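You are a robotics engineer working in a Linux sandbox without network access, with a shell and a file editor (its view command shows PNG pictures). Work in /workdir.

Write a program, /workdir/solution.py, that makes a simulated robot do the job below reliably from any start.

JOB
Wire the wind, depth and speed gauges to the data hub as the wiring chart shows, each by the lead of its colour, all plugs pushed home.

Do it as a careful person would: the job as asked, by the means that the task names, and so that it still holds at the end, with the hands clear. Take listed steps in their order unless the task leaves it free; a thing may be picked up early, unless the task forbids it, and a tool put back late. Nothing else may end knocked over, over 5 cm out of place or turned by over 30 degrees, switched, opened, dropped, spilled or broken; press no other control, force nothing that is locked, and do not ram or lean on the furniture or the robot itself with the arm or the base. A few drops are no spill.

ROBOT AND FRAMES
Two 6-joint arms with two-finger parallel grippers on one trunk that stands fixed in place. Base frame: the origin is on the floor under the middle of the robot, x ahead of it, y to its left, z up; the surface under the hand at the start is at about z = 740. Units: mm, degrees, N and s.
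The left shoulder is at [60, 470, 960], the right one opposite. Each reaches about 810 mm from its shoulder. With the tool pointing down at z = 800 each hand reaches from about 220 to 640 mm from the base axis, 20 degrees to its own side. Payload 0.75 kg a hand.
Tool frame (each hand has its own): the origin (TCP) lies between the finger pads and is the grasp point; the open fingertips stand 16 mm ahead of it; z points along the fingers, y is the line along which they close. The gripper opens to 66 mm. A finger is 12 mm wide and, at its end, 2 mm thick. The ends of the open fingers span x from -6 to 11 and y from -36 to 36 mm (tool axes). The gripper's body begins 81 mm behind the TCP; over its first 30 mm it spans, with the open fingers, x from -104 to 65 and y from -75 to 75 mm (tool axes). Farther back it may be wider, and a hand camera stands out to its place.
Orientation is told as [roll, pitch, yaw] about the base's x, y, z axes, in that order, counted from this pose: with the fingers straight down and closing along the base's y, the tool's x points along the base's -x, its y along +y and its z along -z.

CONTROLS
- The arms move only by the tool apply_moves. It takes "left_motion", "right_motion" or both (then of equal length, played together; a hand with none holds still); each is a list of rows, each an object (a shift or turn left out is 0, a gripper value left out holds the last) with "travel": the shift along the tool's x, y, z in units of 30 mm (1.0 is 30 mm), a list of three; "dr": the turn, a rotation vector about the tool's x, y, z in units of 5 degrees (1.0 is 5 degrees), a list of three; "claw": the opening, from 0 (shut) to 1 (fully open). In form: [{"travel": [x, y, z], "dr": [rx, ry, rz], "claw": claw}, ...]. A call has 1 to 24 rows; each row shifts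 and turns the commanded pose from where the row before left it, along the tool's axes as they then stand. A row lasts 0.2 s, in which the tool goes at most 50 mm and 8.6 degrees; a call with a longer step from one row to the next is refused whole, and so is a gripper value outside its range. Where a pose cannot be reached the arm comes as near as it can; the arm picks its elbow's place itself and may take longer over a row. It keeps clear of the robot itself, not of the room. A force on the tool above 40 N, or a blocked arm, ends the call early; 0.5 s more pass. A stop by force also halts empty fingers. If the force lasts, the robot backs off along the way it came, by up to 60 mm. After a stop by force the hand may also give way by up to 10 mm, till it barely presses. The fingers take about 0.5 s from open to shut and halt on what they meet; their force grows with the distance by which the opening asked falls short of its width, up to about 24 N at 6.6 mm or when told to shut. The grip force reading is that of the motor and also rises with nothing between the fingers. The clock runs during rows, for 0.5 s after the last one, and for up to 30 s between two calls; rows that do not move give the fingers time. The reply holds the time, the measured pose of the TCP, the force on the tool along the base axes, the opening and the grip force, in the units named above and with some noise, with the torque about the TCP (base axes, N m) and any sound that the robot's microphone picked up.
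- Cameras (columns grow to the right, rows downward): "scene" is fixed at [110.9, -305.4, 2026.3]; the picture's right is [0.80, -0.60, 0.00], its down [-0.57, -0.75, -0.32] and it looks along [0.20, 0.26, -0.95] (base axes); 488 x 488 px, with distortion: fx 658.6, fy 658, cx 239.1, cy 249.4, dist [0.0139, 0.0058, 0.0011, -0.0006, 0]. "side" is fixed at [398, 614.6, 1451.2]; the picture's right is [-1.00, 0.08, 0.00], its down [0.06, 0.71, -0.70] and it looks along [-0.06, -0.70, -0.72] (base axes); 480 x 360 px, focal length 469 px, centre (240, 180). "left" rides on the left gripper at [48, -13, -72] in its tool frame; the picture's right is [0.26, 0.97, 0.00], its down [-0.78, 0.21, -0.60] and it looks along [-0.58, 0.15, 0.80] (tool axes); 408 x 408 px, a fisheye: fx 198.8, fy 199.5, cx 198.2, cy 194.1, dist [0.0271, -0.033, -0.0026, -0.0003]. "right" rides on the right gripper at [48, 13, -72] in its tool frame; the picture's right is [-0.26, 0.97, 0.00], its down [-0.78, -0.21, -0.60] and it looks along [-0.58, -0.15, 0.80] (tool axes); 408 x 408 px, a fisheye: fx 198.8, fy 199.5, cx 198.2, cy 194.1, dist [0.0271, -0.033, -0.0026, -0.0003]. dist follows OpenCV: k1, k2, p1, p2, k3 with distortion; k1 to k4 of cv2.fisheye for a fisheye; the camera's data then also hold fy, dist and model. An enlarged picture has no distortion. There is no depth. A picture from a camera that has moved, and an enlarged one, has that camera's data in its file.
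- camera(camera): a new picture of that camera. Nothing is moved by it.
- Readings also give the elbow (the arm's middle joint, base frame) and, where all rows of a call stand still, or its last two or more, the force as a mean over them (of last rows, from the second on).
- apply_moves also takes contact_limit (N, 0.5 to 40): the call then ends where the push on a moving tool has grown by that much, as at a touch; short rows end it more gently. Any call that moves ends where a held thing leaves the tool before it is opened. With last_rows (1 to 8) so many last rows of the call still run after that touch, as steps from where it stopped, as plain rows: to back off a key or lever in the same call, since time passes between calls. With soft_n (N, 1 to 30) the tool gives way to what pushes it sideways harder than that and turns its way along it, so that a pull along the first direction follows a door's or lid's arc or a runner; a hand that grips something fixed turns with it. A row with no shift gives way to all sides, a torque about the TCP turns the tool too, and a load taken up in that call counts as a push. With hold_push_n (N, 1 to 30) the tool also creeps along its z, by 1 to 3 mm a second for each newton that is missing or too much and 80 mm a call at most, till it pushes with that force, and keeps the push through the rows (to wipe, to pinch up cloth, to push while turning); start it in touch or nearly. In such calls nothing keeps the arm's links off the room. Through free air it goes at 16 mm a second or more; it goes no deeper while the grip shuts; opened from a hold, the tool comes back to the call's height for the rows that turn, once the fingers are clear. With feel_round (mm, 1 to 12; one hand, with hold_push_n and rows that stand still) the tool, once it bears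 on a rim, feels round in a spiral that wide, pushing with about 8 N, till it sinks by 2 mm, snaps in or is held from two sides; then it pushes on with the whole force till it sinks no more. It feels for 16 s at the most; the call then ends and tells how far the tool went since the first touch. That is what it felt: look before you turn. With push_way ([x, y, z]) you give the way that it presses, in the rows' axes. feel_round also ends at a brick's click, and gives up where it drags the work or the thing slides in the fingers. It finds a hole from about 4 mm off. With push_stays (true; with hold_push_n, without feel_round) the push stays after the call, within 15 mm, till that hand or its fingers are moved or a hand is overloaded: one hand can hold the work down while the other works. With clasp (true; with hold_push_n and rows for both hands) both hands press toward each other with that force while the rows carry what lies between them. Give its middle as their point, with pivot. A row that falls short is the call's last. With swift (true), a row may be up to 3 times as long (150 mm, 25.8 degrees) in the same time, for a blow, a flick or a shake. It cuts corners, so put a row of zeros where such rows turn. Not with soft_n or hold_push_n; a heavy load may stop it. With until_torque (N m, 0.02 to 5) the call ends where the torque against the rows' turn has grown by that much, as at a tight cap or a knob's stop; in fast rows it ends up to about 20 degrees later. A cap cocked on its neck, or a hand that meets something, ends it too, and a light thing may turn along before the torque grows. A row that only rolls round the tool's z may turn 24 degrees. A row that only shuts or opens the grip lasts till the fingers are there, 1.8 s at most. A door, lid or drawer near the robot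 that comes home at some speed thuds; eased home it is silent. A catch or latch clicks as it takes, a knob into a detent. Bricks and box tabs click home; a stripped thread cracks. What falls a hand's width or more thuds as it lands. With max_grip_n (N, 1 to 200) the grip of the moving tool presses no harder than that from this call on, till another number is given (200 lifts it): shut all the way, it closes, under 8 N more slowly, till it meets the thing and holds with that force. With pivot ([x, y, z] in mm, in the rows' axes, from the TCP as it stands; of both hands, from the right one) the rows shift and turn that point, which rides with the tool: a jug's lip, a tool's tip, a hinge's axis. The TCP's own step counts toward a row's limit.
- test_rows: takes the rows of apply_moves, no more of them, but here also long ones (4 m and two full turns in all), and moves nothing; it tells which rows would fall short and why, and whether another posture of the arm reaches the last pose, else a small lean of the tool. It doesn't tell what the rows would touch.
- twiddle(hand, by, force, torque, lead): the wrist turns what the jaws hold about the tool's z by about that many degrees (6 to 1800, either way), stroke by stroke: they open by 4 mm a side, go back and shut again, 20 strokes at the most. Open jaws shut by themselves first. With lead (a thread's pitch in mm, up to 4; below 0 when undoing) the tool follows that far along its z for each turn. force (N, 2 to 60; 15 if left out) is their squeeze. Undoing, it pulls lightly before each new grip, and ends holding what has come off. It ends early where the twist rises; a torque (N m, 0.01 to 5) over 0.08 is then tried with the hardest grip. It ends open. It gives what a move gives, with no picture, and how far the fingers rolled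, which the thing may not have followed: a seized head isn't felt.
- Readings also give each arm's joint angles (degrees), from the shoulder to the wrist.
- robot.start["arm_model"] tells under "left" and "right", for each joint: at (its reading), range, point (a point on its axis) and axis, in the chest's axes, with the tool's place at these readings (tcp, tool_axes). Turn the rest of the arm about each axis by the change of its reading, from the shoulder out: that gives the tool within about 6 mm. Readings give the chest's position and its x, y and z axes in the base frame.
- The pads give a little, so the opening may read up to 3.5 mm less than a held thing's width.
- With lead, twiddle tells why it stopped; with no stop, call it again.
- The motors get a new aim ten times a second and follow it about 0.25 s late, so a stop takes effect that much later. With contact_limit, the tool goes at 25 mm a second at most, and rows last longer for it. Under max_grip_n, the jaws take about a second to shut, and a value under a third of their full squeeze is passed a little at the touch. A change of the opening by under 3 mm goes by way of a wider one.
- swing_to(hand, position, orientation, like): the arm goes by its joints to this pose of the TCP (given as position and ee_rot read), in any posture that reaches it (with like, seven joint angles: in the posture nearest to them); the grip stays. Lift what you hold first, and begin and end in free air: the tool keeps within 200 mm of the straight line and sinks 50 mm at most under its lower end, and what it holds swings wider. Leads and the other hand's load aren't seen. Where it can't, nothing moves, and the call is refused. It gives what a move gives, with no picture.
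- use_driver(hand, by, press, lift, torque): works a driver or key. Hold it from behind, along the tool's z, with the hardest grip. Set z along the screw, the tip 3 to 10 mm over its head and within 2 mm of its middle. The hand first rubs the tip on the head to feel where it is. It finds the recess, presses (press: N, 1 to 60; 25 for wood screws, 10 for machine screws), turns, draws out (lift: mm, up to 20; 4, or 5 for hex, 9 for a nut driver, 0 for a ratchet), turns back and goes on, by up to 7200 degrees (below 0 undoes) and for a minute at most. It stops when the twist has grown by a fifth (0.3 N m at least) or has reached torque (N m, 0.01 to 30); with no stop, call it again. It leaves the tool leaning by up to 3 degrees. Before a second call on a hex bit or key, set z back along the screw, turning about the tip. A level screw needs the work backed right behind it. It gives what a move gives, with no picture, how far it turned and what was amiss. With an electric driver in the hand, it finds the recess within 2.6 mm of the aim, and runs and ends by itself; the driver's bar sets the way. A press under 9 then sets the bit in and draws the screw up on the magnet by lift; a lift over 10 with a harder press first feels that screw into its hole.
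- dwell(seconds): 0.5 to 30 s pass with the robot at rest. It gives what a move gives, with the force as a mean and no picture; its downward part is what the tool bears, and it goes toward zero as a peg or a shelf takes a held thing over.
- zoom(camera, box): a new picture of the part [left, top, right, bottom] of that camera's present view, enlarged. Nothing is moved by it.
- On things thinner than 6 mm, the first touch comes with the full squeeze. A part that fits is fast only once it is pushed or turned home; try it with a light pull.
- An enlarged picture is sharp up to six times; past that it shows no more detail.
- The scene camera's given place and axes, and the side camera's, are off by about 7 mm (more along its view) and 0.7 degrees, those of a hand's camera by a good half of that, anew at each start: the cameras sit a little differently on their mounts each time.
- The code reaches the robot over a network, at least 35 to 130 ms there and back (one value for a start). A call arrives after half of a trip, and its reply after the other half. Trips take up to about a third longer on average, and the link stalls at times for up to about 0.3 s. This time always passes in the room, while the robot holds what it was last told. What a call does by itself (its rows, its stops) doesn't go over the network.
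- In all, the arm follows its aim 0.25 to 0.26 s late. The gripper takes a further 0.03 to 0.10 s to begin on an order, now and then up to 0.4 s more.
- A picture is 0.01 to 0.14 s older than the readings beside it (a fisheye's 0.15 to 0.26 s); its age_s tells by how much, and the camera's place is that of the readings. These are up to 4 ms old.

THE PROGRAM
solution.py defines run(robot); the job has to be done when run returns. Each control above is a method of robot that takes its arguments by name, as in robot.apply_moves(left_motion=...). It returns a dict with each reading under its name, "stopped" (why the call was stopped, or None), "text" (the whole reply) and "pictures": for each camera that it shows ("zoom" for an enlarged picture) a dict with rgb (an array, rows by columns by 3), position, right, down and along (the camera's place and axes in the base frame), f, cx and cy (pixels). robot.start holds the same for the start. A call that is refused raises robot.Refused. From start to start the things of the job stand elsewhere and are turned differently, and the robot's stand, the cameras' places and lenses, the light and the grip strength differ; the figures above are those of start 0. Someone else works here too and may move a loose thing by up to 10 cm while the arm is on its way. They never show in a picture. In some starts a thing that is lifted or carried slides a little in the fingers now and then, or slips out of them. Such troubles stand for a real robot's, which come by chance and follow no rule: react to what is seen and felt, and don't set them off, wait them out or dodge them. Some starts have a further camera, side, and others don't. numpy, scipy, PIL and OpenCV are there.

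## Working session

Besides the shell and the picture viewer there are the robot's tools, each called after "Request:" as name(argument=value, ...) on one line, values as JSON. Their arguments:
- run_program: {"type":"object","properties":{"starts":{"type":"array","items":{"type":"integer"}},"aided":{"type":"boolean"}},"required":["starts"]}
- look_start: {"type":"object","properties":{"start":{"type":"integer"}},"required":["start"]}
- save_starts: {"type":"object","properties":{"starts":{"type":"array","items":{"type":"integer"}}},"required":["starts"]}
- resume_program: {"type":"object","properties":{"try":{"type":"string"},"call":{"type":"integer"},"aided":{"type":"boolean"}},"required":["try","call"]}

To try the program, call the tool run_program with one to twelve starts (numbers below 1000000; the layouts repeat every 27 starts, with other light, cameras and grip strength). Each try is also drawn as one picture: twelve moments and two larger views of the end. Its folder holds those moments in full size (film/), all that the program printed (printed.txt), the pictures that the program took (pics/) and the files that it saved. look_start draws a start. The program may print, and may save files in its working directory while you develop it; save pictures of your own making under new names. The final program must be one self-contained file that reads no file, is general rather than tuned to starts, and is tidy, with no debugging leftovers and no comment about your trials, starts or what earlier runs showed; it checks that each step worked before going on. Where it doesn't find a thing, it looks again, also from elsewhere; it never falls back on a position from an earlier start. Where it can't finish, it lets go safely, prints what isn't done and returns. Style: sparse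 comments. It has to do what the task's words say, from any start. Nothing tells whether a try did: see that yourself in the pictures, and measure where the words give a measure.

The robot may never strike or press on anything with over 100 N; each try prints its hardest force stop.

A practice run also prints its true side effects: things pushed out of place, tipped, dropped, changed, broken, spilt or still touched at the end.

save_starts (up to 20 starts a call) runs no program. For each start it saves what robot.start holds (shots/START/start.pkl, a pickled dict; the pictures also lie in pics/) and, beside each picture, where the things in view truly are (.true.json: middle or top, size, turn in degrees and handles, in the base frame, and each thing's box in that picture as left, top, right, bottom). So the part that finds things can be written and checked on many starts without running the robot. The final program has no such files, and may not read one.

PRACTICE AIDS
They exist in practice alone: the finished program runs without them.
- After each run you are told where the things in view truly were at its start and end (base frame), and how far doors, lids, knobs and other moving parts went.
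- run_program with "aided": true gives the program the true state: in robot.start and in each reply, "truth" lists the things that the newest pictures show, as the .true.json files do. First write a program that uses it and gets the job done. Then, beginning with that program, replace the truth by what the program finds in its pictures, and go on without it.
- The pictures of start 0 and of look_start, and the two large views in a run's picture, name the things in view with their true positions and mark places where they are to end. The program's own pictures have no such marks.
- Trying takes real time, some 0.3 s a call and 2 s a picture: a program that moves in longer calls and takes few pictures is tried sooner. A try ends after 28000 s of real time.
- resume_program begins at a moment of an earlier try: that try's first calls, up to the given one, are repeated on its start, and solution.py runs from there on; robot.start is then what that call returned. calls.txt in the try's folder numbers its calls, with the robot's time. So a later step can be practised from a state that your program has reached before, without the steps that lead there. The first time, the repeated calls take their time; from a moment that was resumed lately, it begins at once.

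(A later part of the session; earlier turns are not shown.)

```bash
cd /workdir; cat dev/p1_core.py
```

```text
"""Wires the wind, depth and speed gauges to the data hub as the wiring chart shows.

Lengths are in mm and angles in degrees; a pose is a 4 x 4 matrix. The world frame is the base
frame as the scene camera sees it. Each hand ties its readings to it by looking at the sockets.
"""
from collections import namedtuple
from itertools import permutations

import cv2
import numpy as np
from scipy.ndimage import gaussian_filter1d, map_coordinates
from scipy.spatial.transform import Rotation

TABLE_Z = 740.0
UP = np.array([0.0, 0.0, 1.0])
TOOL_DOWN = np.diag([-1.0, 1.0, -1.0])
FINGERTIP = np.array([4.0, 0.0, 15.5])
FULL_OPENING = 66.0
APPROACH_OPENING = 28.0
JOINT_PLAY = np.array([0.11, 0.72, 0.26, 0.0, 0.15, 0.0])
JOINT_GRAIN = 0.03
JOINT_STIFFNESS = np.array([36.0, 80.0, 70.0, 27.0, 40.0, 15.0])

# Panel frame: origin in the hub's middle socket, x into the socket, z up.
SOCKET_HEIGHT = 42.0
HUB_SOCKETS = (55.0, 0.0, -55.0)
GAUGE_SOCKETS = (137.5, -137.5, -237.5)
SOCKETS = HUB_SOCKETS + GAUGE_SOCKETS
RING_OUTER, RING_INNER = 9.85, 6.44
DISPLAY_MIDDLE = np.array([43.0, 0.0, 50.0])
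DISPLAY_UP = np.array([0.893, 0.0, 0.450])
DISPLAY_HALF = (35.3, 27.1)

# Plug frame: origin in the middle of the body's front face, x along the pin.
PIN_LENGTH = 10.0
PLUG_MIDDLE = np.array([-17.0, 0.0, 0.0])
PLUG_HALF = 8.0
BODY_PROFILE = ((0.0, 7.9, 4.0), (-30.4, 8.0, 4.0), (-34.8, 4.95, 3.2))
SLEEVE_PROFILE = ((-34.8, 4.2, 2.0), (-45.0, 2.95, 2.0))
SLEEVE_END = np.array([-45.0, 0.0, 0.0])
PLUG_FACETS = 20
CABLE_LENGTH = 360.0
CABLE_HALF = 2.0
CABLE_STEP = 5.0


class Trouble(Exception):
    """A step didn't work and has to be tried anew."""


# ---------------------------------------------------------------- geometry

def turn(vector):
    return Rotation.from_rotvec(vector, degrees=True).as_matrix()


def turn_vector(matrix):
    return Rotation.from_matrix(matrix).as_rotvec(degrees=True)


def pose(position=(0, 0, 0), rotation=np.eye(3)):
    result = np.eye(4)
    result[:3, :3], result[:3, 3] = rotation, position
    return result


def level_pose(position, heading):
    return pose(position, turn([0, 0, heading]))


def heading_of(frame):
    return np.degrees(np.arctan2(frame[1, 0], frame[0, 0]))


def wrap(angle):
    return (angle + 180) % 360 - 180


def inv(frame):
    return np.linalg.inv(frame)


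def apply(frame, points):
    return np.asarray(points, float) @ frame[:3, :3].T + frame[:3, 3]


def raised(frame, height):
    return pose(height * UP) @ frame


def unit(vectors):
    return vectors / (np.linalg.norm(vectors, axis=-1, keepdims=True) + 1e-12)


class View:
    """A picture with its camera."""

    def __init__(self, data, correction=np.eye(4)):
        self.rgb = np.asarray(data["rgb"])
        axes = Rotation.from_matrix(np.array([data["right"], data["down"], data["along"]], float).T)
        self.frame = correction @ pose(data["position"], axes.as_matrix())
        self.focal = np.array([data["f"], data.get("fy", data["f"])], float)
        self.centre = np.array([data["cx"], data["cy"]], float) - 0.5
        self.dist = np.array(data.get("dist", np.zeros(5)), float)
        self.fisheye = data.get("model") == "fisheye"

    @property
    def eye(self):
        return self.frame[:3, 3]

    def project(self, points):
        x, y, z = np.moveaxis((np.asarray(points, float) - self.eye) @ self.frame[:3, :3], -1, 0)
        k = self.dist
        if self.fisheye:
            radius = np.hypot(x, y) + 1e-9
            angle = np.minimum(np.arctan2(radius, z), 1.5)
            scale = angle * np.polyval([k[3], k[2], k[1], k[0], 1], angle ** 2) / radius
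            u, v = x * scale, y * scale
        else:
            x, y = x / np.maximum(z, 1e-3), y / np.maximum(z, 1e-3)
            r2 = np.minimum(x * x + y * y, 4.0)
            scale = np.polyval([k[4], k[1], k[0], 1], r2)
            u = x * scale + 2 * k[2] * x * y + k[3] * (r2 + 2 * x * x)
            v = y * scale + 2 * k[3] * x * y + k[2] * (r2 + 2 * y * y)
        return np.stack([u, v], -1) * self.focal + self.centre

    def ray(self, pixel):
        """The direction of a pixel of an enlarged picture."""
        return unit(self.frame[:3, :3] @ np.append((pixel - self.centre) / self.focal, 1))

    def inside(self, pixels, margin=1.0):
        size = np.array(self.rgb.shape[1::-1])
        return np.all((pixels >= margin) & (pixels <= size - 1 - margin), axis=-1)

    def box(self, points):
        """The square part of this picture that holds the points."""
        pixels = self.project(points)
        size = np.array(self.rgb.shape[1::-1])
        low, high = np.clip(pixels.min(0), 0, size), np.clip(pixels.max(0), 0, size)
        side = np.clip((high - low).max(), size.min() / 6, size.min())
        corner = np.clip((low + high - side) / 2, 0, size - side)
        return [int(v) for v in np.concatenate([corner, corner + side])]

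    def sample(self, points):
        """The colours seen at a grid of points, and which of the points are in the picture."""
        pixels = self.project(points)
        grid = np.clip(pixels, -9, 9999).astype(np.float32)
        return cv2.remap(self.rgb, grid, None, cv2.INTER_LINEAR), self.inside(pixels)


def plane_grid(origin, first, second, shape):
    rows, columns = np.indices(shape)
    return origin + rows[..., None] * np.asarray(first) + columns[..., None] * np.asarray(second)


def cube(middle, half):
    return np.asarray(middle) + (np.indices((2, 2, 2)).reshape(3, -1).T * 2 - 1) * half


# ---------------------------------------------------------------- fitting shapes to edges

def find_edges(signal, pixels, normals, reach, least_step):
    """The steepest rise of the signal along each normal, within reach (pixels)."""
    steps = np.linspace(-1, 1, 33)
    lines = pixels[:, None] + normals[:, None] * (reach[:, None] * steps)[..., None]
    values = map_coordinates(signal, [lines[..., 1], lines[..., 0]], order=1, mode="nearest")
    slope = gaussian_filter1d(values, 1.6, axis=1, order=1)
    best = (slope * (1 - 0.3 * steps ** 2))[:, 1:-1].argmax(1) + 1
    row = np.arange(len(pixels))
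    before, peak, after = (slope[row, best + k] for k in (-1, 0, 1))
    shift = np.clip(0.5 * (before - after) / (before - 2 * peak + after - 1e-9), -1, 1)
    rise = values[row, np.minimum(best + 8, 32)] - values[row, np.maximum(best - 8, 0)]
    good = (rise > least_step) & (best > 1) & (best < 31)
    return pixels + normals * ((best + shift - 16) / 16 * reach)[:, None], good


def fit_shape(frame, pivot, spread, pictures, outline, reaches, least_step):
    """Moves a shape until its outline lies on the pictures' edges.

    pivot is the frame in which the correction is reckoned, and spread its expected size (shifts,
    then turns). pictures holds pairs of a view and its signal. outline(view, frame) gives points
    of the shape and, in the picture, the normals toward their bright side. Returns the new frame
    and, for each picture, the points and whether they lie on an edge.
    """
    spread = np.asarray(spread, float)
    local = inv(pivot) @ frame

    def moved(x):
        return pivot @ pose(x[:3] * spread[:3], turn(x[3:] * spread[3:])) @ local

    def misses(x):
        now = moved(x)
        return np.concatenate([((view.project(apply(now, points)) - found) * normals).sum(1) / noise
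                               for view, points, normals, found, _, noise in edges])

    x = np.zeros(6)
    for reach in reaches:
        edges = []
        for view, signal in pictures:
            points, normals = outline(view, moved(x))
            places = apply(moved(x), points)
            pixels = view.project(places)
            scale = view.focal[0] / np.linalg.norm(places - view.eye, axis=1)
            found, good = find_edges(signal, pixels, normals, np.maximum(reach * scale, 2.5), least_step)
            good &= view.inside(pixels, 3)
            edges.append((view, points, normals, found, good, np.maximum(0.3 * reach * scale, 0.6)))
        usable = np.concatenate([edge[4] for edge in edges])
        for _ in range(4):
            miss = misses(x)
            slopes = np.stack([(misses(x + 1e-3 * e) - miss) / 1e-3 for e in np.eye(6)], 1)
            weighted = slopes.T * (0.5 * usable / (1 + miss ** 2) ** 2)
            x = x - np.linalg.solve(weighted @ slopes + np.eye(6), weighted @ miss + x)
    hits = usable & (np.abs(misses(x)) < 1.3)
    parts = np.split(hits, np.cumsum([len(edge[1]) for edge in edges])[:-1])
    return moved(x), [(edge[1], part) for edge, part in zip(edges, parts)]


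# ---------------------------------------------------------------- the panel

def panel_marks():
    """Points on the edges of the socket rings and the displays, with the way to the bright side."""
    angles = np.linspace(0, 2 * np.pi, 32, endpoint=False)
    radial = np.stack([0 * angles, np.cos(angles), np.sin(angles)], 1)
    left = np.array([0.0, 1.0, 0.0])
    along = np.linspace(-0.8, 0.8, 12)[:, None]
    points, ways = [], []
    for y in SOCKETS:
        points += [y * left + RING_OUTER * radial, y * left + RING_INNER * radial]
        ways += [-radial, radial]
    wide, high = DISPLAY_HALF[0] * left, DISPLAY_HALF[1] * DISPLAY_UP
    for y in GAUGE_SOCKETS:
        for out, side in ((wide, high), (-wide, high), (high, wide), (-high, wide)):
            points.append(DISPLAY_MIDDLE + y * left + out + along * side)
            ways.append(np.tile(-unit(out), (len(along), 1)))
    points, ways = np.vstack(points), np.vstack(ways)
    faces = np.where(points[:, :1] > 1, np.cross(DISPLAY_UP, left), [1.0, 0.0, 0.0])
    return points, ways, np.cross(faces, ways)


def panel_outline(view, frame):
    points, ways, tangents = panel_marks()
    pixels = view.project(apply(frame, points))
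    normals = unit(view.project(apply(frame, points + 0.1 * tangents)) - pixels)[:, ::-1] * [1, -1]
    across = view.project(apply(frame, points + 0.1 * ways)) - pixels
    return points, normals * np.sign((normals * across).sum(1))[:, None]


def display_outline(view, frame):
    points, normals = panel_outline(view, frame)
    return points[points[:, 0] > 1], normals[points[:, 0] > 1]


def paleness(rgb):
    return cv2.GaussianBlur(rgb.min(2).astype(np.float32), (0, 0), 0.6)


def ring_shares(marks):
    """For each socket, the largest share of its ring's edge that one picture confirmed."""
    return {y: max(hits[np.linalg.norm(points - [0, y, 0], axis=1) < 11].mean() for points, hits in marks)
            for y in SOCKETS}


def spot_panel(view):
    """The panel's rough pose from above: three bright displays in dark frames, in a row."""
    cell, height = 2.0, TABLE_Z + SOCKET_HEIGHT + DISPLAY_MIDDLE[2]
    template = np.zeros((43, 55), np.float32)
    template[7:-7, 6:-6] = -1
    template[9:-9, 9:-9] = 0
    template[template < 0] = -1 / (template < 0).sum()
    template[11:-11, 12:-12] = 1 / (21 * 31)
    best = (-np.inf, None)
    for heading in np.arange(-20, 21, 2.0):
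        frame = level_pose([540, 0, height], heading)
        grid = apply(frame, plane_grid([-200, -560, 0], [cell, 0, 0], [0, cell, 0], (200, 560)))
        colours, seen = view.sample(grid)
        contrast = cv2.filter2D(np.log(colours[..., 1] + 20.0), -1, template) * seen
        each = np.stack([np.roll(contrast, -round(y / cell), 1) for y in GAUGE_SOCKETS])
        score = (each.mean(0) + each.min(0)) / 2
        at = np.unravel_index(score.argmax(), score.shape)
        if score[at] > best[0]:
            best = (score[at], level_pose(grid[at], heading) @ pose(-DISPLAY_MIDDLE))
    return best[1] if best[0] > 0.4 else None


def fit_displays(views, rough):
    """The panel's pose from the displays' edges, and the share of them that bears it out."""
    pictures = [(view, cv2.morphologyEx(paleness(view.rgb), cv2.MORPH_CLOSE, np.ones((5, 5)))) for view in views]
    panel, marks = fit_shape(rough, rough @ pose([40, -50, 50]), [10, 10, 12, 0.01, 0.01, 3], pictures,
                             display_outline, (12, 8, 5, 3), 25)
    return panel, np.any([hits for _, hits in marks], 0).mean()


def spot_rings(view, panel):
    """Where rings show on the panel's front plane, as (y, z) in the panel's frame."""
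    cell = 0.7
    grid = plane_grid([0, -320, -55], [0, 0, cell], [0, cell, 0], (158, 770))
    colours, seen = view.sample(apply(panel, grid))
    picture = np.log(paleness(colours) + 25)
    radius = np.hypot(*(np.indices((39, 39)) - 19)) * cell
    score = np.full(picture.shape, -1.0, np.float32)
    for scale in (0.82, 0.9, 1.0, 1.1, 1.2):
        ring = (radius > RING_INNER * scale) & (radius < RING_OUTER * scale)
        template = cv2.GaussianBlur(ring.astype(np.float32), (0, 0), 1.2)
        match = cv2.matchTemplate(picture, template, cv2.TM_CCOEFF_NORMED)
        score[19:-19, 19:-19] = np.maximum(score[19:-19, 19:-19], match)
    peaks = (score == cv2.dilate(score, np.ones((21, 21)))) & (score > 0.5) & seen
    return grid[peaks][:, 1:]


def match_rings(view, panel):
    """The panel's rough pose in a hand's picture, from the spacing of the rings in it."""
    spots, sockets = spot_rings(view, panel), np.array(SOCKETS)
    eye = apply(inv(panel), view.eye)
    seen = unit(np.insert(spots, 0, 0, axis=1) - eye)
    spread = np.array([15, 15, 10, 4, 4, 4.0])
    pivot = pose(view.eye, panel[:3, :3])

    def sight_lines(x):
        places = np.outer(sockets, [0, 1, 0]) - eye
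        return unit(places @ turn(x[3:] * spread[3:]).T + x[:3] * spread[:3])

    best = (np.inf, None)
    for spot in range(len(spots)):
        for socket in np.flatnonzero(np.abs(sockets - spots[spot, 0]) < 60):
            x, pairs = np.zeros(6), np.array([[socket], [spot]])
            for gate in (0.07, 0.04, 0.02, 0.012):
                for _ in range(2):
                    lines = sight_lines(x)[pairs[0]]
                    miss = (lines - seen[pairs[1]]).ravel() / 0.004
                    slopes = np.stack([(sight_lines(x + 1e-3 * e)[pairs[0]] - lines).ravel() / 4e-6
                                       for e in np.eye(6)], 1)
                    x = x - np.linalg.solve(slopes.T @ slopes + np.eye(6), slopes.T @ miss + x)
                gaps = np.linalg.norm(sight_lines(x)[:, None] - seen, axis=2)
                near = np.flatnonzero(gaps.min(1) < gate)
                pairs = np.array([near, gaps.argmin(1)[near]])
            cost = x @ x - 10 * len(near)
            if len(near) >= 3 and cost < best[0]:
                best = (cost, pivot @ pose(x[:3] * spread[:3], turn(x[3:] * spread[3:])) @ inv(pivot) @ panel)
    return best[1]


# ---------------------------------------------------------------- plugs

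def solid(profile):
    angles = np.arange(PLUG_FACETS) * 2 * np.pi / PLUG_FACETS
    circle = np.stack([np.cos(angles), np.sin(angles)], 1).round(9)
    return np.vstack([np.insert(half * np.sign(circle) * np.abs(circle) ** (2 / squareness), 0, x, axis=1)
                      for x, half, squareness in profile])


BODY, SLEEVE = solid(BODY_PROFILE), solid(SLEEVE_PROFILE)


def tint(rgb, colour):
    """How strongly each pixel shows a lead's colour."""
    red, green, blue = np.moveaxis(rgb.astype(np.float32), -1, 0)
    return {"red": red - (green + blue) / 2, "yellow": (red + green) / 2 - blue, "blue": blue - red}[colour]


def colour_masks(rgb, white):
    """The pixels of each lead's colour, given the colour of something grey."""
    balanced = rgb.astype(np.float32) * (white.mean() / white).astype(np.float32)
    hue, saturation, value = np.moveaxis(cv2.cvtColor(balanced, cv2.COLOR_RGB2HSV), -1, 0)
    lit = value > 0.22 * white.mean()
    return {"red": lit & (saturation > 0.42) & (np.abs(wrap(hue - 355)) < 17),
            "yellow": lit & (saturation > 0.33) & (np.abs(hue - 46) < 15),
            "blue": lit & (saturation > 0.30) & (np.abs(hue - 222) < 22)}


def plug_outline(view, frame):
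    """The body's outline, and the black sleeve's where the body lies behind it."""
    hulls = []
    for corners in (BODY, SLEEVE):
        pixels = view.project(apply(frame, corners)).astype(np.float32)
        order = cv2.convexHull(pixels, returnPoints=False)[:, 0]
        hulls.append((corners[order], pixels[order]))
    millimetre = view.focal[0] / np.linalg.norm(frame[:3, 3] - view.eye)
    from_behind = apply(inv(frame), view.eye)[0] < SLEEVE[0, 0]
    points, normals = [], []
    for (corners, pixels), (_, other), sign in zip(hulls, hulls[::-1], (1, -1)):
        for a, b, start, end in zip(corners, np.roll(corners, -1, 0), pixels, np.roll(pixels, -1, 0)):
            normal = unit(end - start)[::-1] * [1, -1]
            normal *= sign * np.sign((pixels.mean(0) - start) @ normal)
            count = round(np.linalg.norm(end - start) / millimetre / 0.6)
            for t in (np.arange(count) + 0.5) / max(count, 1):
                depth = cv2.pointPolygonTest(other, tuple(map(float, start + t * (end - start))), True)
                shown = sign > 0 or (from_behind and max(a[0], b[0]) > SLEEVE[0, 0] - 1)
                if shown and -sign * depth > 0.8 * millimetre:
                    points.append(a + t * (b - a))
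                    normals.append(normal)
    return np.array(points), np.array(normals)


def fit_plug(view, colour, frame, spread, reaches):
    """A plug's pose in an enlarged picture, and the share of its outline that bears it out."""
    signal = cv2.GaussianBlur(tint(view.rgb, colour), (0, 0), 0.8)
    pivot = frame @ pose([-20, 0, 0])
    frame, marks = fit_shape(frame, pivot, spread, [(view, signal)], plug_outline, reaches, 10)
    return frame, marks[0][1].mean()


class TopView:
    """A level rectangle as the views show it, seen from straight above."""
    CELL = 1.25

    def __init__(self, views, frame, half):
        self.frame = frame
        shape = tuple(int(2 * h / self.CELL) for h in half)
        self.grid = apply(frame, plane_grid([-half[0], -half[1], 0], [self.CELL, 0, 0], [0, self.CELL, 0], shape))
        self.rgb, self.seen = np.zeros(shape + (3,), np.uint8), np.zeros(shape, bool)
        for view in views:
            colours, seen = view.sample(self.grid)
            self.rgb[seen] = colours[seen]
            self.seen |= seen
        self.eye = views[0].eye
        sight = frame[:3, :3].T @ (frame[:3, 3] - self.eye)
        self.slant = sight[:2] / sight[2]
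        brightness = self.rgb.min(2)
        counter = self.seen & (brightness >= np.percentile(brightness[self.seen], 55))
        self.ground = np.median(self.rgb[counter], 0) + 1
        white = self.ground * [1.0, 0.98, 1.06]
        self.masks = colour_masks(self.rgb, white)
        self.dark = np.clip(2.2 - 4.0 * self.rgb.max(2) / white.mean(), 0, 1).astype(np.float32) * self.seen

    def cells(self, points):
        return np.round((points - self.grid[0, 0]) @ self.frame[:3, :2] / self.CELL).astype(np.int32)

    def at(self, picture, points):
        """A picture's values at points of the rectangle."""
        return picture[tuple(np.moveaxis(np.clip(self.cells(points), 0, np.array(picture.shape[:2]) - 1), -1, 0))]

    def beneath(self, points):
        """Where points above the rectangle show in it."""
        return self.eye + (points - self.eye) * (self.frame[2, 3] - self.eye[2]) / (points[..., 2:] - self.eye[2])

    def others(self, colour):
        return np.any([mask for name, mask in self.masks.items() if name != colour], 0)

    def front_edge(self):
        """Where the counter ends toward the robot, along the rectangle's x."""
        rows = np.median(self.rgb[:, self.rgb.shape[1] // 5:-self.rgb.shape[1] // 5], 1) / self.ground
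        foreign = (rows.max(1) > 1.25 * rows.min(1)) | (rows.mean(1) < 0.5)
        last = np.flatnonzero(np.append(True, foreign[:len(foreign) // 2]))[-1]
        return (last - len(rows) / 2) * self.CELL

    def follow(self, colour, plug):
        """Poses along a plug's cable, as far as it shows, each heading back toward the plug."""
        own = cv2.GaussianBlur(np.float32(self.masks[colour]), (0, 0), 1.0)
        shown = own + 0.3 * self.others(colour)
        ahead = np.outer([-3, -6, -9, -12, -16], [1, 0, 0])
        bends = np.arange(-48, 49, 6)
        here = level_pose(self.beneath(apply(plug, SLEEVE_END)), heading_of(plug))
        path = []
        while len(path) * CABLE_STEP < CABLE_LENGTH:
            options = [here @ level_pose([0, 0, 0], bend) for bend in bends]
            scores = [self.at(shown, apply(option, ahead)).mean() for option in options] - 0.002 * np.abs(bends)
            if scores.max() < 0.08:
                break
            here = options[scores.argmax()] @ pose([-CABLE_STEP, 0, 0])
            path.append(here)
        while path and self.at(own, path[-1][:3, 3]) < 0.2:
            path.pop()
        return path

    def stamp(self, corners, heading):
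        points = (corners - PLUG_MIDDLE) @ turn([0, 0, heading]).T
        flat = (points[:, :2] - points[:, 2:] * self.slant)[:, ::-1] / self.CELL + 32
        picture = np.zeros((65, 65), np.uint8)
        cv2.fillConvexPoly(picture, cv2.convexHull((flat * 16).astype(np.int32)), 1, shift=4)
        return picture

    def plugs(self, colour):
        """Plugs of a colour as (score, pose), the best first."""
        mask = self.masks[colour].astype(np.float32)
        headings = np.arange(0, 360, 7.5)
        scores = []
        for heading in headings:
            sleeve = self.stamp(SLEEVE * [1, 0.7, 0.7], heading)
            body = self.stamp(BODY, heading)
            rim = (cv2.dilate(body, np.ones((9, 9))) - cv2.dilate(body, np.ones((3, 3)))).astype(np.float32)
            body = (body > sleeve).astype(np.float32)
            shape = cv2.filter2D(mask, -1, body / body.sum() - rim / rim.sum(), borderType=cv2.BORDER_REPLICATE)
            tail = cv2.filter2D(self.dark * (1 - mask), -1, sleeve.astype(np.float32) / sleeve.sum())
            cable = self.stamp(cube([-51, 0, -1], [3, 1, 1]), heading).astype(np.float32)
            lead = cv2.filter2D(cv2.dilate(mask, np.ones((5, 5))), -1, cable / cable.sum())
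            scores.append(shape * (0.6 + 0.25 * tail + 0.15 * lead))
        best, way = np.max(scores, 0), np.argmax(scores, 0)
        found = []
        while best.max() > 0.35 and len(found) < 8:
            at = np.unravel_index(best.argmax(), best.shape)
            plug = level_pose(self.grid[at], heading_of(self.frame) + headings[way[at]]) @ pose(-PLUG_MIDDLE)
            found.append((float(best[at]), plug))
            offset = np.abs(apply(inv(plug), self.grid) - PLUG_MIDDLE)
            best[(offset[..., 0] < 30) & (offset[..., 1] < 13)] = 0
        return found
```

```bash
cd /workdir; cat dev/p2_arm.py
```

```text
# ---------------------------------------------------------------- the arms

class Chain:
    """An arm's kinematics, in the frame of its readings."""

    def __init__(self, start, side):
        model = start["arm_model"][side]
        chest = pose(start["chest position"], np.array(start["chest axes"], float).T)
        self.joints = np.flatnonzero(np.linalg.norm(model["axis"], axis=1) > 0.5)
        self.home = np.array(model["at"], float)[self.joints]
        self.limits = np.array(model["range"], float)[self.joints].T
        self.points = apply(chest, model["point"])[self.joints]
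        self.axes = unit(np.array(model["axis"], float)[self.joints] @ chest[:3, :3].T)
        tool = Rotation.from_matrix(np.array(model["tool_axes"], float).T).as_matrix()
        self.tool = chest @ pose(model["tcp"], tool)

    def forward(self, angles):
        """The tool's pose, and how it changes with each joint."""
        link, axes, points = np.eye(4), [], []
        for rotation, axis, point in zip(turn(self.axes * (angles - self.home)[:, None]), self.axes, self.points):
            axes.append(link[:3, :3] @ axis)
            points.append(apply(link, point))
            link = link @ pose(point - rotation @ point, rotation)
        tool = link @ self.tool
        return tool, np.hstack([np.radians(np.cross(axes, tool[:3, 3] - points)), axes]).T

    def solve(self, target, angles):
        """The joint angles for a pose, next to the given ones; None if it is out of reach."""
        for _ in range(25):
            tool, slopes = self.forward(angles)
            miss = np.append(target[:3, 3] - tool[:3, 3], turn_vector(target[:3, :3] @ tool[:3, :3].T))
            if np.abs(miss).max() < 0.01:
                return angles
            step = np.linalg.solve(slopes.T @ slopes + 1e-3 * np.eye(6), slopes.T @ miss)
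            angles = np.clip(angles + step * min(1, 25 / np.abs(step).max()), *self.limits)
        return None

    def stretch(self, target):
        """How far the wrist's middle lies from the shoulder for a pose."""
        return np.linalg.norm(apply(target @ inv(self.tool), self.points[4]) - self.points[1])

    def ease(self, target):
        """By how many degrees a pose keeps clear of joint limits, a straight elbow and a straight wrist."""
        angles = self.solve(target, self.home)
        if angles is None:
            return -90.0
        room = np.minimum(angles - self.limits[0], self.limits[1] - angles).min()
        return min(room - 4, angles[2] - 38, angles[4] - 20)


def straight_path(start, targets, step):
    for end in targets:
        shift, rotation = end[:3, 3] - start[:3, 3], turn_vector(start[:3, :3].T @ end[:3, :3])
        count = int(max(np.linalg.norm(shift) / step, np.linalg.norm(rotation) / min(step, 5.0))) + 1
        for share in np.arange(1, count + 1) / count:
            yield pose(start[:3, 3] + share * shift, start[:3, :3] @ turn(share * rotation))
        start = end


class Hand:
    """An arm with its gripper and camera, steered in the world frame."""

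    def __init__(self, robot, side):
        self.robot, self.side = robot, side
        self.sign = 1 if side == "left" else -1
        self.chain = Chain(robot.start, side)
        self.reply = robot.start
        self.lens = robot.start["pictures"][side]
        self.mount = inv(self.read_pose()) @ View(self.lens).frame
        self.mount_shift = np.zeros(3)
        self.tilt, self.shift = np.eye(3), np.zeros(3)
        self.slack, self.push, self.lag = np.zeros((3, 6))

    def read(self, name):
        return self.reply[f"{self.side}_{name}"]

    def read_pose(self):
        rotation = Rotation.from_euler("xyz", self.read("ee_rot"), degrees=True).as_matrix()
        return pose(self.read("position"), rotation @ TOOL_DOWN)

    def to_world(self, reading):
        return pose(reading[:3, 3] + self.shift, self.tilt @ reading[:3, :3])

    def to_reading(self, world):
        return pose(world[:3, 3] - self.shift, self.tilt.T @ world[:3, :3])

    @property
    def pose(self):
        return self.to_world(self.read_pose())

    @property
    def width(self):
        return self.read("gripper_width")

    def ease(self, target):
        return self.chain.ease(self.to_reading(target))

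    def near(self, target, margin):
        return self.chain.stretch(self.to_reading(target)) < 590 - margin

    def correct(self, change, views=()):
        """Takes in that the hand, and the views it has just taken, truly stand changed by this."""
        reading, truly = self.read_pose(), change @ self.pose
        self.tilt, self.shift = truly[:3, :3] @ reading[:3, :3].T, truly[:3, 3] - reading[:3, 3]
        for view in views:
            view.frame = change @ view.frame

    def play(self, rows):
        for first in range(0, len(rows), 24):
            try:
                self.reply = self.robot.apply_moves(**{f"{self.side}_motion": rows[first:first + 24]})
            except self.robot.Refused as refusal:
                raise Trouble(f"a move was refused: {refusal}") from refusal
            if self.reply["stopped"]:
                self.slack, self.push, self.lag = np.zeros((3, 6))
                raise Trouble(f"the {self.side} hand was stopped: {self.reply['stopped']}")

    def angles(self):
        angles = self.chain.solve(self.read_pose(), np.array(self.read("joint angles"))[self.chain.joints])
        if angles is None:
            raise Trouble(f"the {self.side} arm is at the end of its reach")
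        return angles

    def move(self, *targets, step=24.0, opening=None, rest=0, way=None, force=0.0):
        """Takes the TCP along straight lines, adding to each joint what its friction swallows.

        way is a direction in which the hand may meet something, and force a further push in it.
        The joints' aims then stay ahead of the hand, and the next free move takes that back.
        """
        angles, slack, before = self.angles(), self.slack, self.push + self.lag
        aim = self.chain.forward(angles + slack + before)[0]
        push, lag = np.zeros((2, 6))
        if way is not None:
            slopes = self.chain.forward(angles)[1]
            push = force * way @ slopes[:3] / JOINT_STIFFNESS
            lag = self.lag - np.linalg.solve(slopes, np.append(way * (way @ slopes[:3] @ self.lag), np.zeros(3)))
        places = list(straight_path(self.read_pose(), [self.to_reading(target) for target in targets], step))
        rows = []
        for count, place in enumerate(places, 1):
            wanted = self.chain.solve(place, angles)
            if wanted is None:
                raise Trouble(f"the way is out of the {self.side} arm's reach")
            moving = np.abs(wanted - angles) > JOINT_GRAIN
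            slack = np.where(moving, np.sign(wanted - angles) * JOINT_PLAY, slack)
            angles = np.where(moving, wanted, angles)
            lead = before + (push + lag - before) * count / len(places)
            for goal in straight_path(aim, [self.chain.forward(angles + slack + lead)[0]], 45.0):
                change = inv(aim) @ goal
                rows.append({"travel": (change[:3, 3] / 30).tolist(), "dr": (turn_vector(change[:3, :3]) / 5).tolist()})
                aim = goal
        if opening is not None:
            rows[0]["claw"] = opening / FULL_OPENING
        self.slack, self.push, self.lag = slack, push, lag
        self.play(rows + [{"travel": [0, 0, 0]}] * rest)
        if way is not None:
            self.lag = lag + angles - self.angles()
        elif np.linalg.norm(self.pose[:3, 3] - targets[-1][:3, 3]) > 35:
            raise Trouble(f"the {self.side} hand fell short")

    def grip(self, opening):
        self.play([{"claw": opening / FULL_OPENING}])

    def retreat(self):
        """Lets go and draws the hand up and toward its shoulder, whatever its posture."""
        self.grip(APPROACH_OPENING)
        now = self.read_pose()
        way = unit(unit(self.chain.points[1] - now[:3, 3]) + 2 * UP)
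        self.play([{"travel": (0.5 * way @ now[:3, :3]).tolist()}] * 5)

    def view(self, data):
        reading = View(data).frame @ inv(self.mount)
        return View(data, self.to_world(reading) @ pose(self.mount_shift) @ inv(reading))

    def look(self):
        return self.view(self.robot.camera(camera=self.side)["pictures"][self.side])

    def zoom(self, box):
        return self.view(self.robot.zoom(camera=self.side, box=box)["pictures"]["zoom"])

    def box(self, points):
        """The part of the camera's picture that holds the points."""
        whole = View(self.lens)
        whole.frame = self.pose @ pose(self.mount_shift) @ self.mount
        return whole.box(points)

    def find_fingertips(self, stations):
        """Finds how the camera sits on the hand, from the open fingertips: dark at every station."""
        across = np.array([0, self.width / 2, 0])
        box = self.box(apply(self.pose, cube(FINGERTIP, [10, 44, 8])))
        brightness = 0
        for station in stations:
            self.move(station, rest=2)
            view = self.zoom(box)
            brightness = np.maximum(brightness, cv2.GaussianBlur(view.rgb.max(2), (0, 0), 1.0))
        view.frame = self.mount
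        pixels = np.argwhere(brightness < 0.6 * np.percentile(brightness, 70))[:, ::-1]
        rays = []
        for side in (across, -across):
            root, end = view.project(FINGERTIP + side + [[0, 0, -22] + 0.25 * side, [0, 0, 0]])
            near = pixels[np.linalg.norm(pixels - end, axis=1) < np.linalg.norm(root - end)]
            if not len(near):
                return False
            rays.append(view.ray(near[(near @ (end - root)).argmax()]))
        depths = np.linalg.lstsq(np.stack([rays[0], -rays[1]], 1), 2 * across, rcond=None)[0]
        seen = view.eye + depths[:, None] * rays
        shift = FINGERTIP - seen.mean(0)
        if np.linalg.norm(shift) > 16 or np.abs(seen[0] - seen[1] - 2 * across).max() > 1.8:
            return False
        self.mount_shift = shift
        return True

    def sight_panel(self, panel, views, spread, reaches):
        """Corrects the hand's pose by the panel's edges in its views; tells how well each ring showed."""
        pictures = [(view, paleness(view.rgb)) for view in views]
        seen, marks = fit_shape(panel, pose(self.pose[:3, 3]), spread, pictures, panel_outline, reaches, 15)
        shares = ring_shares(marks)
        if max(shares.values()) > 0.2:
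            self.correct(panel @ inv(seen), views)
        return shares
```

```bash
cd /workdir; sed -n 1,290p dev/p3_job.py
```

```text
# ---------------------------------------------------------------- grips

def tool_pose(position, heading=0.0, pitch=0.0):
    return pose(position, turn([0, 0, heading]) @ turn([0, -pitch, 0]) @ TOOL_DOWN)


def grip_pose(pitch, heading=0.0):
    """The tool's pose in the frame of a plug that it grips from above."""
    return tool_pose([GRIP_X, 0, 1 - PLUG_HALF], heading, pitch) @ pose(-FINGERTIP)


GRIP_X = -19.0
STAND_OFF = 35.0
MOST_STEPS = 26
PLUG_WIDTHS = (13.0, 17.5)
CABLE_WIDTHS = (0.8, 4.8)
PLUGGING_GRIPS = (grip_pose(25), grip_pose(16))
MOVING_GRIPS = (grip_pose(15), grip_pose(0), grip_pose(25), grip_pose(0, 180), grip_pose(20, 180), grip_pose(-12))
HAND_CORNERS = np.array([[x, y, -81] for x in (-104, -20, 65) for y in (-70, 0, 70)] + [[60, 0, -60]], float)
FINGER_ZONE = plane_grid([GRIP_X - 10, -18, 0], [1.5, 0, 0], [0, 1, 0], (15, 37)).reshape(-1, 3)
LYING = PLUG_HALF - SOCKET_HEIGHT

# A place to grip a lead: a plug's pose, or a like one on its cable, so far behind the plug.
Handle = namedtuple("Handle", "cost pose behind opening")


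def middle_of(plug):
    return apply(plug, PLUG_MIDDLE)


def distance(first, second):
    return np.linalg.norm(middle_of(first) - middle_of(second))


def lying_plug(middle, heading):
    return level_pose(middle, heading) @ pose(-PLUG_MIDDLE)


# ---------------------------------------------------------------- the job

class Job:
    def __init__(self, robot):
        self.robot = robot
        self.hands = [Hand(robot, side) for side in ("left", "right")]
        self.scene = View(robot.start["pictures"]["scene"])
        self.scene_shift = np.eye(4)
        self.panel = None
        self.top = None
        self.wiring = {}  # socket: colour
        self.order = []
        self.seated = {}  # socket: its plug's gap, as the scene camera sees it
        self.proud = {}
        self.loose = {}
        self.misses = []
        self.clearings = 0
        self.held = None

    def socket(self, y, roll=0.0):
        return self.panel @ pose([0, y, 0], turn([roll, 0, 0]))

    def local(self, points):
        return apply(inv(self.panel), points)

    def sockets(self, colour):
        return sorted(y for y, wanted in self.wiring.items() if wanted == colour)

    def open_sockets(self, colour):
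        return [y for y in self.sockets(colour) if y not in self.seated and y not in self.proud]

    def anchors(self, colour):
        return [self.socket(y) for y in self.sockets(colour) if y not in self.open_sockets(colour)]

    def park(self, hand):
        rest = tool_pose([330, 470 * hand.sign, 1020])
        if np.linalg.norm(hand.pose[:3, 3] - rest[:3, 3]) > 40:
            hand.move(raised(hand.pose, max(TABLE_Z + 160 - hand.pose[2, 3], 0)), rest)

    # Looking

    def scene_views(self, panel):
        boxes = [self.scene.box(apply(panel, cube([-110, y, 0], [200, 175, 40]))) for y in (135, -175)]
        return [View(self.robot.zoom(camera="scene", box=box)["pictures"]["zoom"], self.scene_shift) for box in boxes]

    def find_panel(self):
        """The panel's pose; its known height sets the scene camera's right."""
        for _ in range(3):
            self.scene = View(self.robot.camera(camera="scene")["pictures"]["scene"])
            rough = spot_panel(self.scene)
            if rough is None:
                continue
            panel, share = fit_displays(self.scene_views(rough), rough)
            if share > 0.55:
                self.scene_shift = pose((TABLE_Z + SOCKET_HEIGHT - panel[2, 3]) * UP)
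                self.scene.frame = self.scene_shift @ self.scene.frame
                return self.scene_shift @ panel
        raise Trouble("the gauges aren't to be seen")

    def gap(self, views, y):
        """How far the plug in a socket stands out from home; None if there is none."""
        view = views[0] if y > -20 else views[1]
        plug, share = fit_plug(view, self.wiring[y], self.socket(y), [4, 2, 0.1, 0.1, 2, 2], (5, 3, 3))
        gap, aside, _ = PLUG_MIDDLE - apply(inv(self.socket(y)), middle_of(plug))
        body = self.top.beneath(apply(plug, plane_grid([-28, -4, 0], [2, 0, 0], [0, 2, 0], (12, 5))))
        filled = self.top.at(self.top.masks[self.wiring[y]], body).mean()
        return gap if filled + share > (0.7 if y in self.seated else 1.3) and gap < 8 and abs(aside) < 4 else None

    def keep_loose(self, colour, found, eye):
        """Of the plugs found in a view, those that lie loose on the counter."""
        sights = [unit(middle_of(anchor) - eye) for anchor in self.anchors(colour)]
        return [plug for score, plug in found if score > 0.45
                and all(np.linalg.norm(np.cross(middle_of(plug) - eye, sight)) > 12 for sight in sights)]

    def survey(self):
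        """Finds out from above which plugs are home, which stand proud and where the others lie."""
        views = self.scene_views(self.panel)
        self.top = TopView(views, self.panel @ pose([-160, -20, LYING]), (175, 345))
        gaps = {y: gap for y in self.wiring if (gap := self.gap(views, y)) is not None}
        self.proud = {y: gap for y, gap in gaps.items() if gap > self.seated.get(y, -np.inf) + 2.2}
        self.seated = {y: min(gap, self.seated[y]) for y, gap in gaps.items() if y not in self.proud}
        for colour in set(self.wiring.values()):
            wanted = len(self.open_sockets(colour))
            self.loose[colour] = self.keep_loose(colour, self.top.plugs(colour), self.top.eye)[:wanted] if wanted else []

    def search(self, colour):
        """Looks for a missing plug with the hands' cameras, then takes it to be where its cable ends."""
        for hand, places in zip(self.hands, ((200, 40), (-260, -110))):
            for y in places:
                hand.move(self.panel @ tool_pose([-150, y, 110], pitch=15), opening=FULL_OPENING, rest=3)
                view = hand.look()
                near = TopView([view], self.panel @ pose([-140, y, LYING]), (150, 120))
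                found = self.keep_loose(colour, [entry for entry in near.plugs(colour) if entry[0] > 0.6], view.eye)
                if found:
                    self.park(hand)
                    return found[:1]
            self.park(hand)
        for anchor in self.anchors(colour):
            path = self.top.follow(colour, anchor)
            if len(path) * CABLE_STEP > 120:
                plug = path[-1] @ level_pose([0, 0, 0], 180) @ pose(-SLEEVE_END)
                self.misses += [plug] * 7
                return [plug]
        return []

    def prepare(self, hand):
        """Ties a hand's readings to its fingertips and to the panel."""
        y = 95 if hand.sign > 0 else -137
        for back in (220, 245, 195):
            stations = [self.panel @ tool_pose([d - back, y + d, 70]) for d in (-20, 0, 20)]
            hand.move(raised(stations[0], 80), opening=FULL_OPENING)
            if hand.find_fingertips(stations):
                break
        for aside, back in ((0, 87), (-25, 110), (25, 130)):
            hand.move(self.panel @ tool_pose([-back, y + aside, 76], pitch=40), rest=3)
            view = hand.look()
            seen = match_rings(view, self.panel)
            if seen is not None:
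                hand.correct(self.panel @ inv(seen), [view])
                shares = hand.sight_panel(self.panel, [view], [8, 8, 8, 3, 3, 3], (3, 2, 1, 1))
                if sum(share > 0.6 for share in shares.values()) >= 3:
                    return
        raise Trouble(f"the {hand.side} hand doesn't see the sockets")

    # Planning

    def fits(self, hand, tool):
        """Whether a hand can stand there, clear of the panel and above what stands beside it."""
        x, y, z = apply(inv(self.panel) @ tool, HAND_CORNERS).T
        needed = np.where(x > -15, np.clip(42 + 0.5 * x, 35, 80), np.where((y < -320) | (y > 235), 24, -30))
        return bool(np.all(z > needed)) and hand.near(tool, -15) and hand.ease(tool) > 0

    def roll_for(self, hand, grip, y):
        """The least roll about the pin with which a hand reaches a socket."""
        for roll in -hand.sign * np.arange(0, 31, 5):
            if hand.ease(self.socket(y, roll) @ pose([3, 0, 0]) @ grip) > 2:
                return roll
        return None

    def takers(self, y):
        """The hands and grips that can plug into a socket, the handiest first."""
        options = [(self.roll_for(hand, grip, y), rank, hand, grip)
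                   for hand in self.hands for rank, grip in enumerate(PLUGGING_GRIPS)]
        options = sorted((o for o in options if o[0] is not None), key=lambda o: abs(o[0]) + 12 * o[1])
        return [(hand, grip) for _, _, hand, grip in options]

    def pairs(self, colour):
        """A lead's loose plugs with their sockets, in an order that neither crosses nor drags it."""
        plugs, sockets = self.loose[colour], self.open_sockets(colour)
        if len(plugs) < len(sockets):
            return [(plug, min(sockets, key=lambda y: distance(plug, self.socket(y)))) for plug in plugs]
        left = sum((plug[:3, 1] for plug in plugs), self.panel[:3, 1])

        def rank(pair):
            ways = [(distance(plug, self.socket(pair[1])), plug is pair[0]) for plug in plugs]
            return sum(-way if own else 5 * max(way - CABLE_LENGTH, 0) for way, own in ways)

        return sorted(zip(sorted(plugs, key=lambda plug: middle_of(plug) @ left), sockets), key=rank)

    def clearance(self, colours, points):
        """How far points lie outside the loops that these leads are yet to form."""
        x, y, _ = np.moveaxis(self.local(points), -1, 0)
        least, corner = np.full(np.shape(x), np.inf), 55
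        for colour in filter(self.open_sockets, colours):
            low, high = self.sockets(colour)
            depth = np.sqrt(max(CABLE_LENGTH ** 2 - 1.7 * (high - low) ** 2, 0)) / 2 - SLEEVE_END[0]
            beyond = np.stack([-x - depth, np.maximum(low - y, y - high)]) + corner
            outside = np.linalg.norm(np.maximum(beyond, 0), axis=0) + np.minimum(beyond.max(0), 0) - corner
            least = np.minimum(least, outside)
        return least

    def in_the_way(self, order):
        """The loose plugs that a lead wired before theirs would cover, the longest way first."""
        covered = [(colour, plug, y) for rank, colour in enumerate(order) for plug, y in self.pairs(colour)
                   if self.clearance(order[:rank], middle_of(plug)) < 28]
        return sorted(covered, key=lambda task: -distance(task[1], self.socket(task[2])))

    def best_order(self):
        """The order of the leads: few plugs in the way, and the long ways last."""
        ways = {colour: sum(distance(plug, self.socket(y)) for plug, y in self.pairs(colour)) for colour in self.loose}
        return min(permutations(sorted(ways)), key=lambda order: 250 * len(self.in_the_way(order))
                   - sum(rank * ways[colour] for rank, colour in enumerate(order)))

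    def handle(self, colour, place, behind):
        """Rates a place to grip by the room that the fingers have there."""
        half = CABLE_HALF if behind else PLUG_HALF
        zone, beside = apply(place, FINGER_ZONE), np.abs(FINGER_ZONE[:, 1]) - half
        met = self.top.at(self.top.others(colour), zone) | self.top.at(self.top.masks[colour], zone) & (beside > 7)
        room = np.sort(np.append(beside[met], [10] * 4))[3]
        x, y, _ = self.local(zone).T
        under = any(np.any((x > -60) & (np.abs(y - taken) < 14)) for taken in [*self.seated, *self.proud])
        cost = 2 * max(8 - room, 0) + 20 * np.clip(3.5 - room, 0, 5) + 250 * under
        cost += 60 * sum(distance(place, miss) < 12 for miss in self.misses) + (30 + 0.12 * behind if behind else 0)
        return Handle(cost, place, behind, 2 * (half + np.clip(room - 1.5, 3, 6)))

    def handles(self, colour, plug):
        """Where to grip a plug or its cable, the best first."""
        handles = [self.handle(colour, plug, 0.0)]
        for count, point in list(enumerate(self.top.follow(colour, plug), 1))[2:52:2]:
            behind = count * CABLE_STEP + GRIP_X - SLEEVE_END[0]
            handles.append(self.handle(colour, point @ pose([-GRIP_X, 0, 0]), behind))
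        return sorted(handles, key=lambda handle: handle.cost)

    def swept(self, colours):
        """What lies inside these leads' loose loops, as a picture; it would be dragged along."""
        picture = np.zeros(self.top.seen.shape, np.uint8)
        for colour in colours:
            points = [point[:3, 3] for plug in self.loose[colour] for point in [plug] + self.top.follow(colour, plug)]
            if points:
                cv2.fillConvexPoly(picture, cv2.convexHull(self.top.cells(np.array(points))[:, ::-1].copy()), 1)
        return picture

    def resting_places(self, colour, plug, handle):
        """Places on the counter where a plug could be put down, as (cost, pose), the best first."""
        taken = cv2.morphologyEx(np.uint8(self.top.masks[colour]), cv2.MORPH_OPEN, np.ones((7, 7))) > 0
        taken &= np.linalg.norm(self.top.grid - middle_of(plug), axis=2) > 22
        room = cv2.distanceTransform(np.uint8(~(taken | self.top.others(colour))), cv2.DIST_L2, 5) * self.top.CELL
        edge = self.local(apply(self.top.frame, [self.top.front_edge(), 0, 0]))[0]
        earlier = self.order[:self.order.index(colour)]

        # A plug drawn by its cable trails, and so points back to where it lay.
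        x, y, heading = np.mgrid[-280:-69:10, -280:201:15, -90:91:180 + 1 if handle.behind else 15].reshape(3, -1)
        middles = apply(self.panel, np.stack([x, y, np.full(len(x), LYING)], 1))
        back = middle_of(plug) - middles
        heading = np.degrees(np.arctan2(back[:, 1], back[:, 0])) if handle.behind else heading + heading_of(self.panel)
        ways = turn(np.outer(heading, UP))[:, :, 0]
        tails = middles - max(handle.behind, 60) * ways
        spines = middles[:, None] + ways[:, None] * np.array([22, 7, -3, -13, -28])[:, None]
        travel, turning = np.linalg.norm(back, axis=1), np.abs(wrap(heading - heading_of(handle.pose)))

        cost = -np.minimum((self.top.at(room, spines) + [15, 0, 0, 0, 10]).min(1), 35)
        cost += 0.04 * travel + 0.06 * np.abs(heading) + 0.04 * turning
        cost += 1.5 * np.maximum(50 - self.clearance(earlier, middles), 0)
        cost += 40 * self.top.at(self.swept(earlier), spines).max(1)
        cost += 3 * np.maximum(edge + 18 - x, 0) + np.maximum(edge + 15 - self.local(tails)[:, 0], 0)
        for bight in self.top.follow(colour, plug)[:45][-1:]:
            cost += 25 * (1 - (unit(middles - bight[:3, 3]) * ways).sum(1))
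        for partner in self.anchors(colour) + [other for other in self.loose[colour] if other is not plug]:
            cost += 0.12 * np.maximum(200 - np.linalg.norm(middles - middle_of(partner), axis=1), 0)
        for anchor in self.anchors(colour):
            taut = np.linalg.norm(tails - apply(anchor, SLEEVE_END), axis=1) + max(handle.behind, 60) + 30
            cost += 5 * np.maximum(taut - CABLE_LENGTH, 0)
        if handle.behind:
            cost += 2 * np.maximum(70 - travel, 0) + 0.5 * np.maximum(turning - 50, 0)
        return [(cost[k], lying_plug(middles[k], heading[k])) for k in cost.argsort()[:2500]]

    def plan(self, colour, plug, y, aside, limit):
        """How to take a plug toward its socket: hand, handle, grip and, unless it goes straight in, a place."""
        takers = self.takers(y)
        for handle in self.handles(colour, plug):
```

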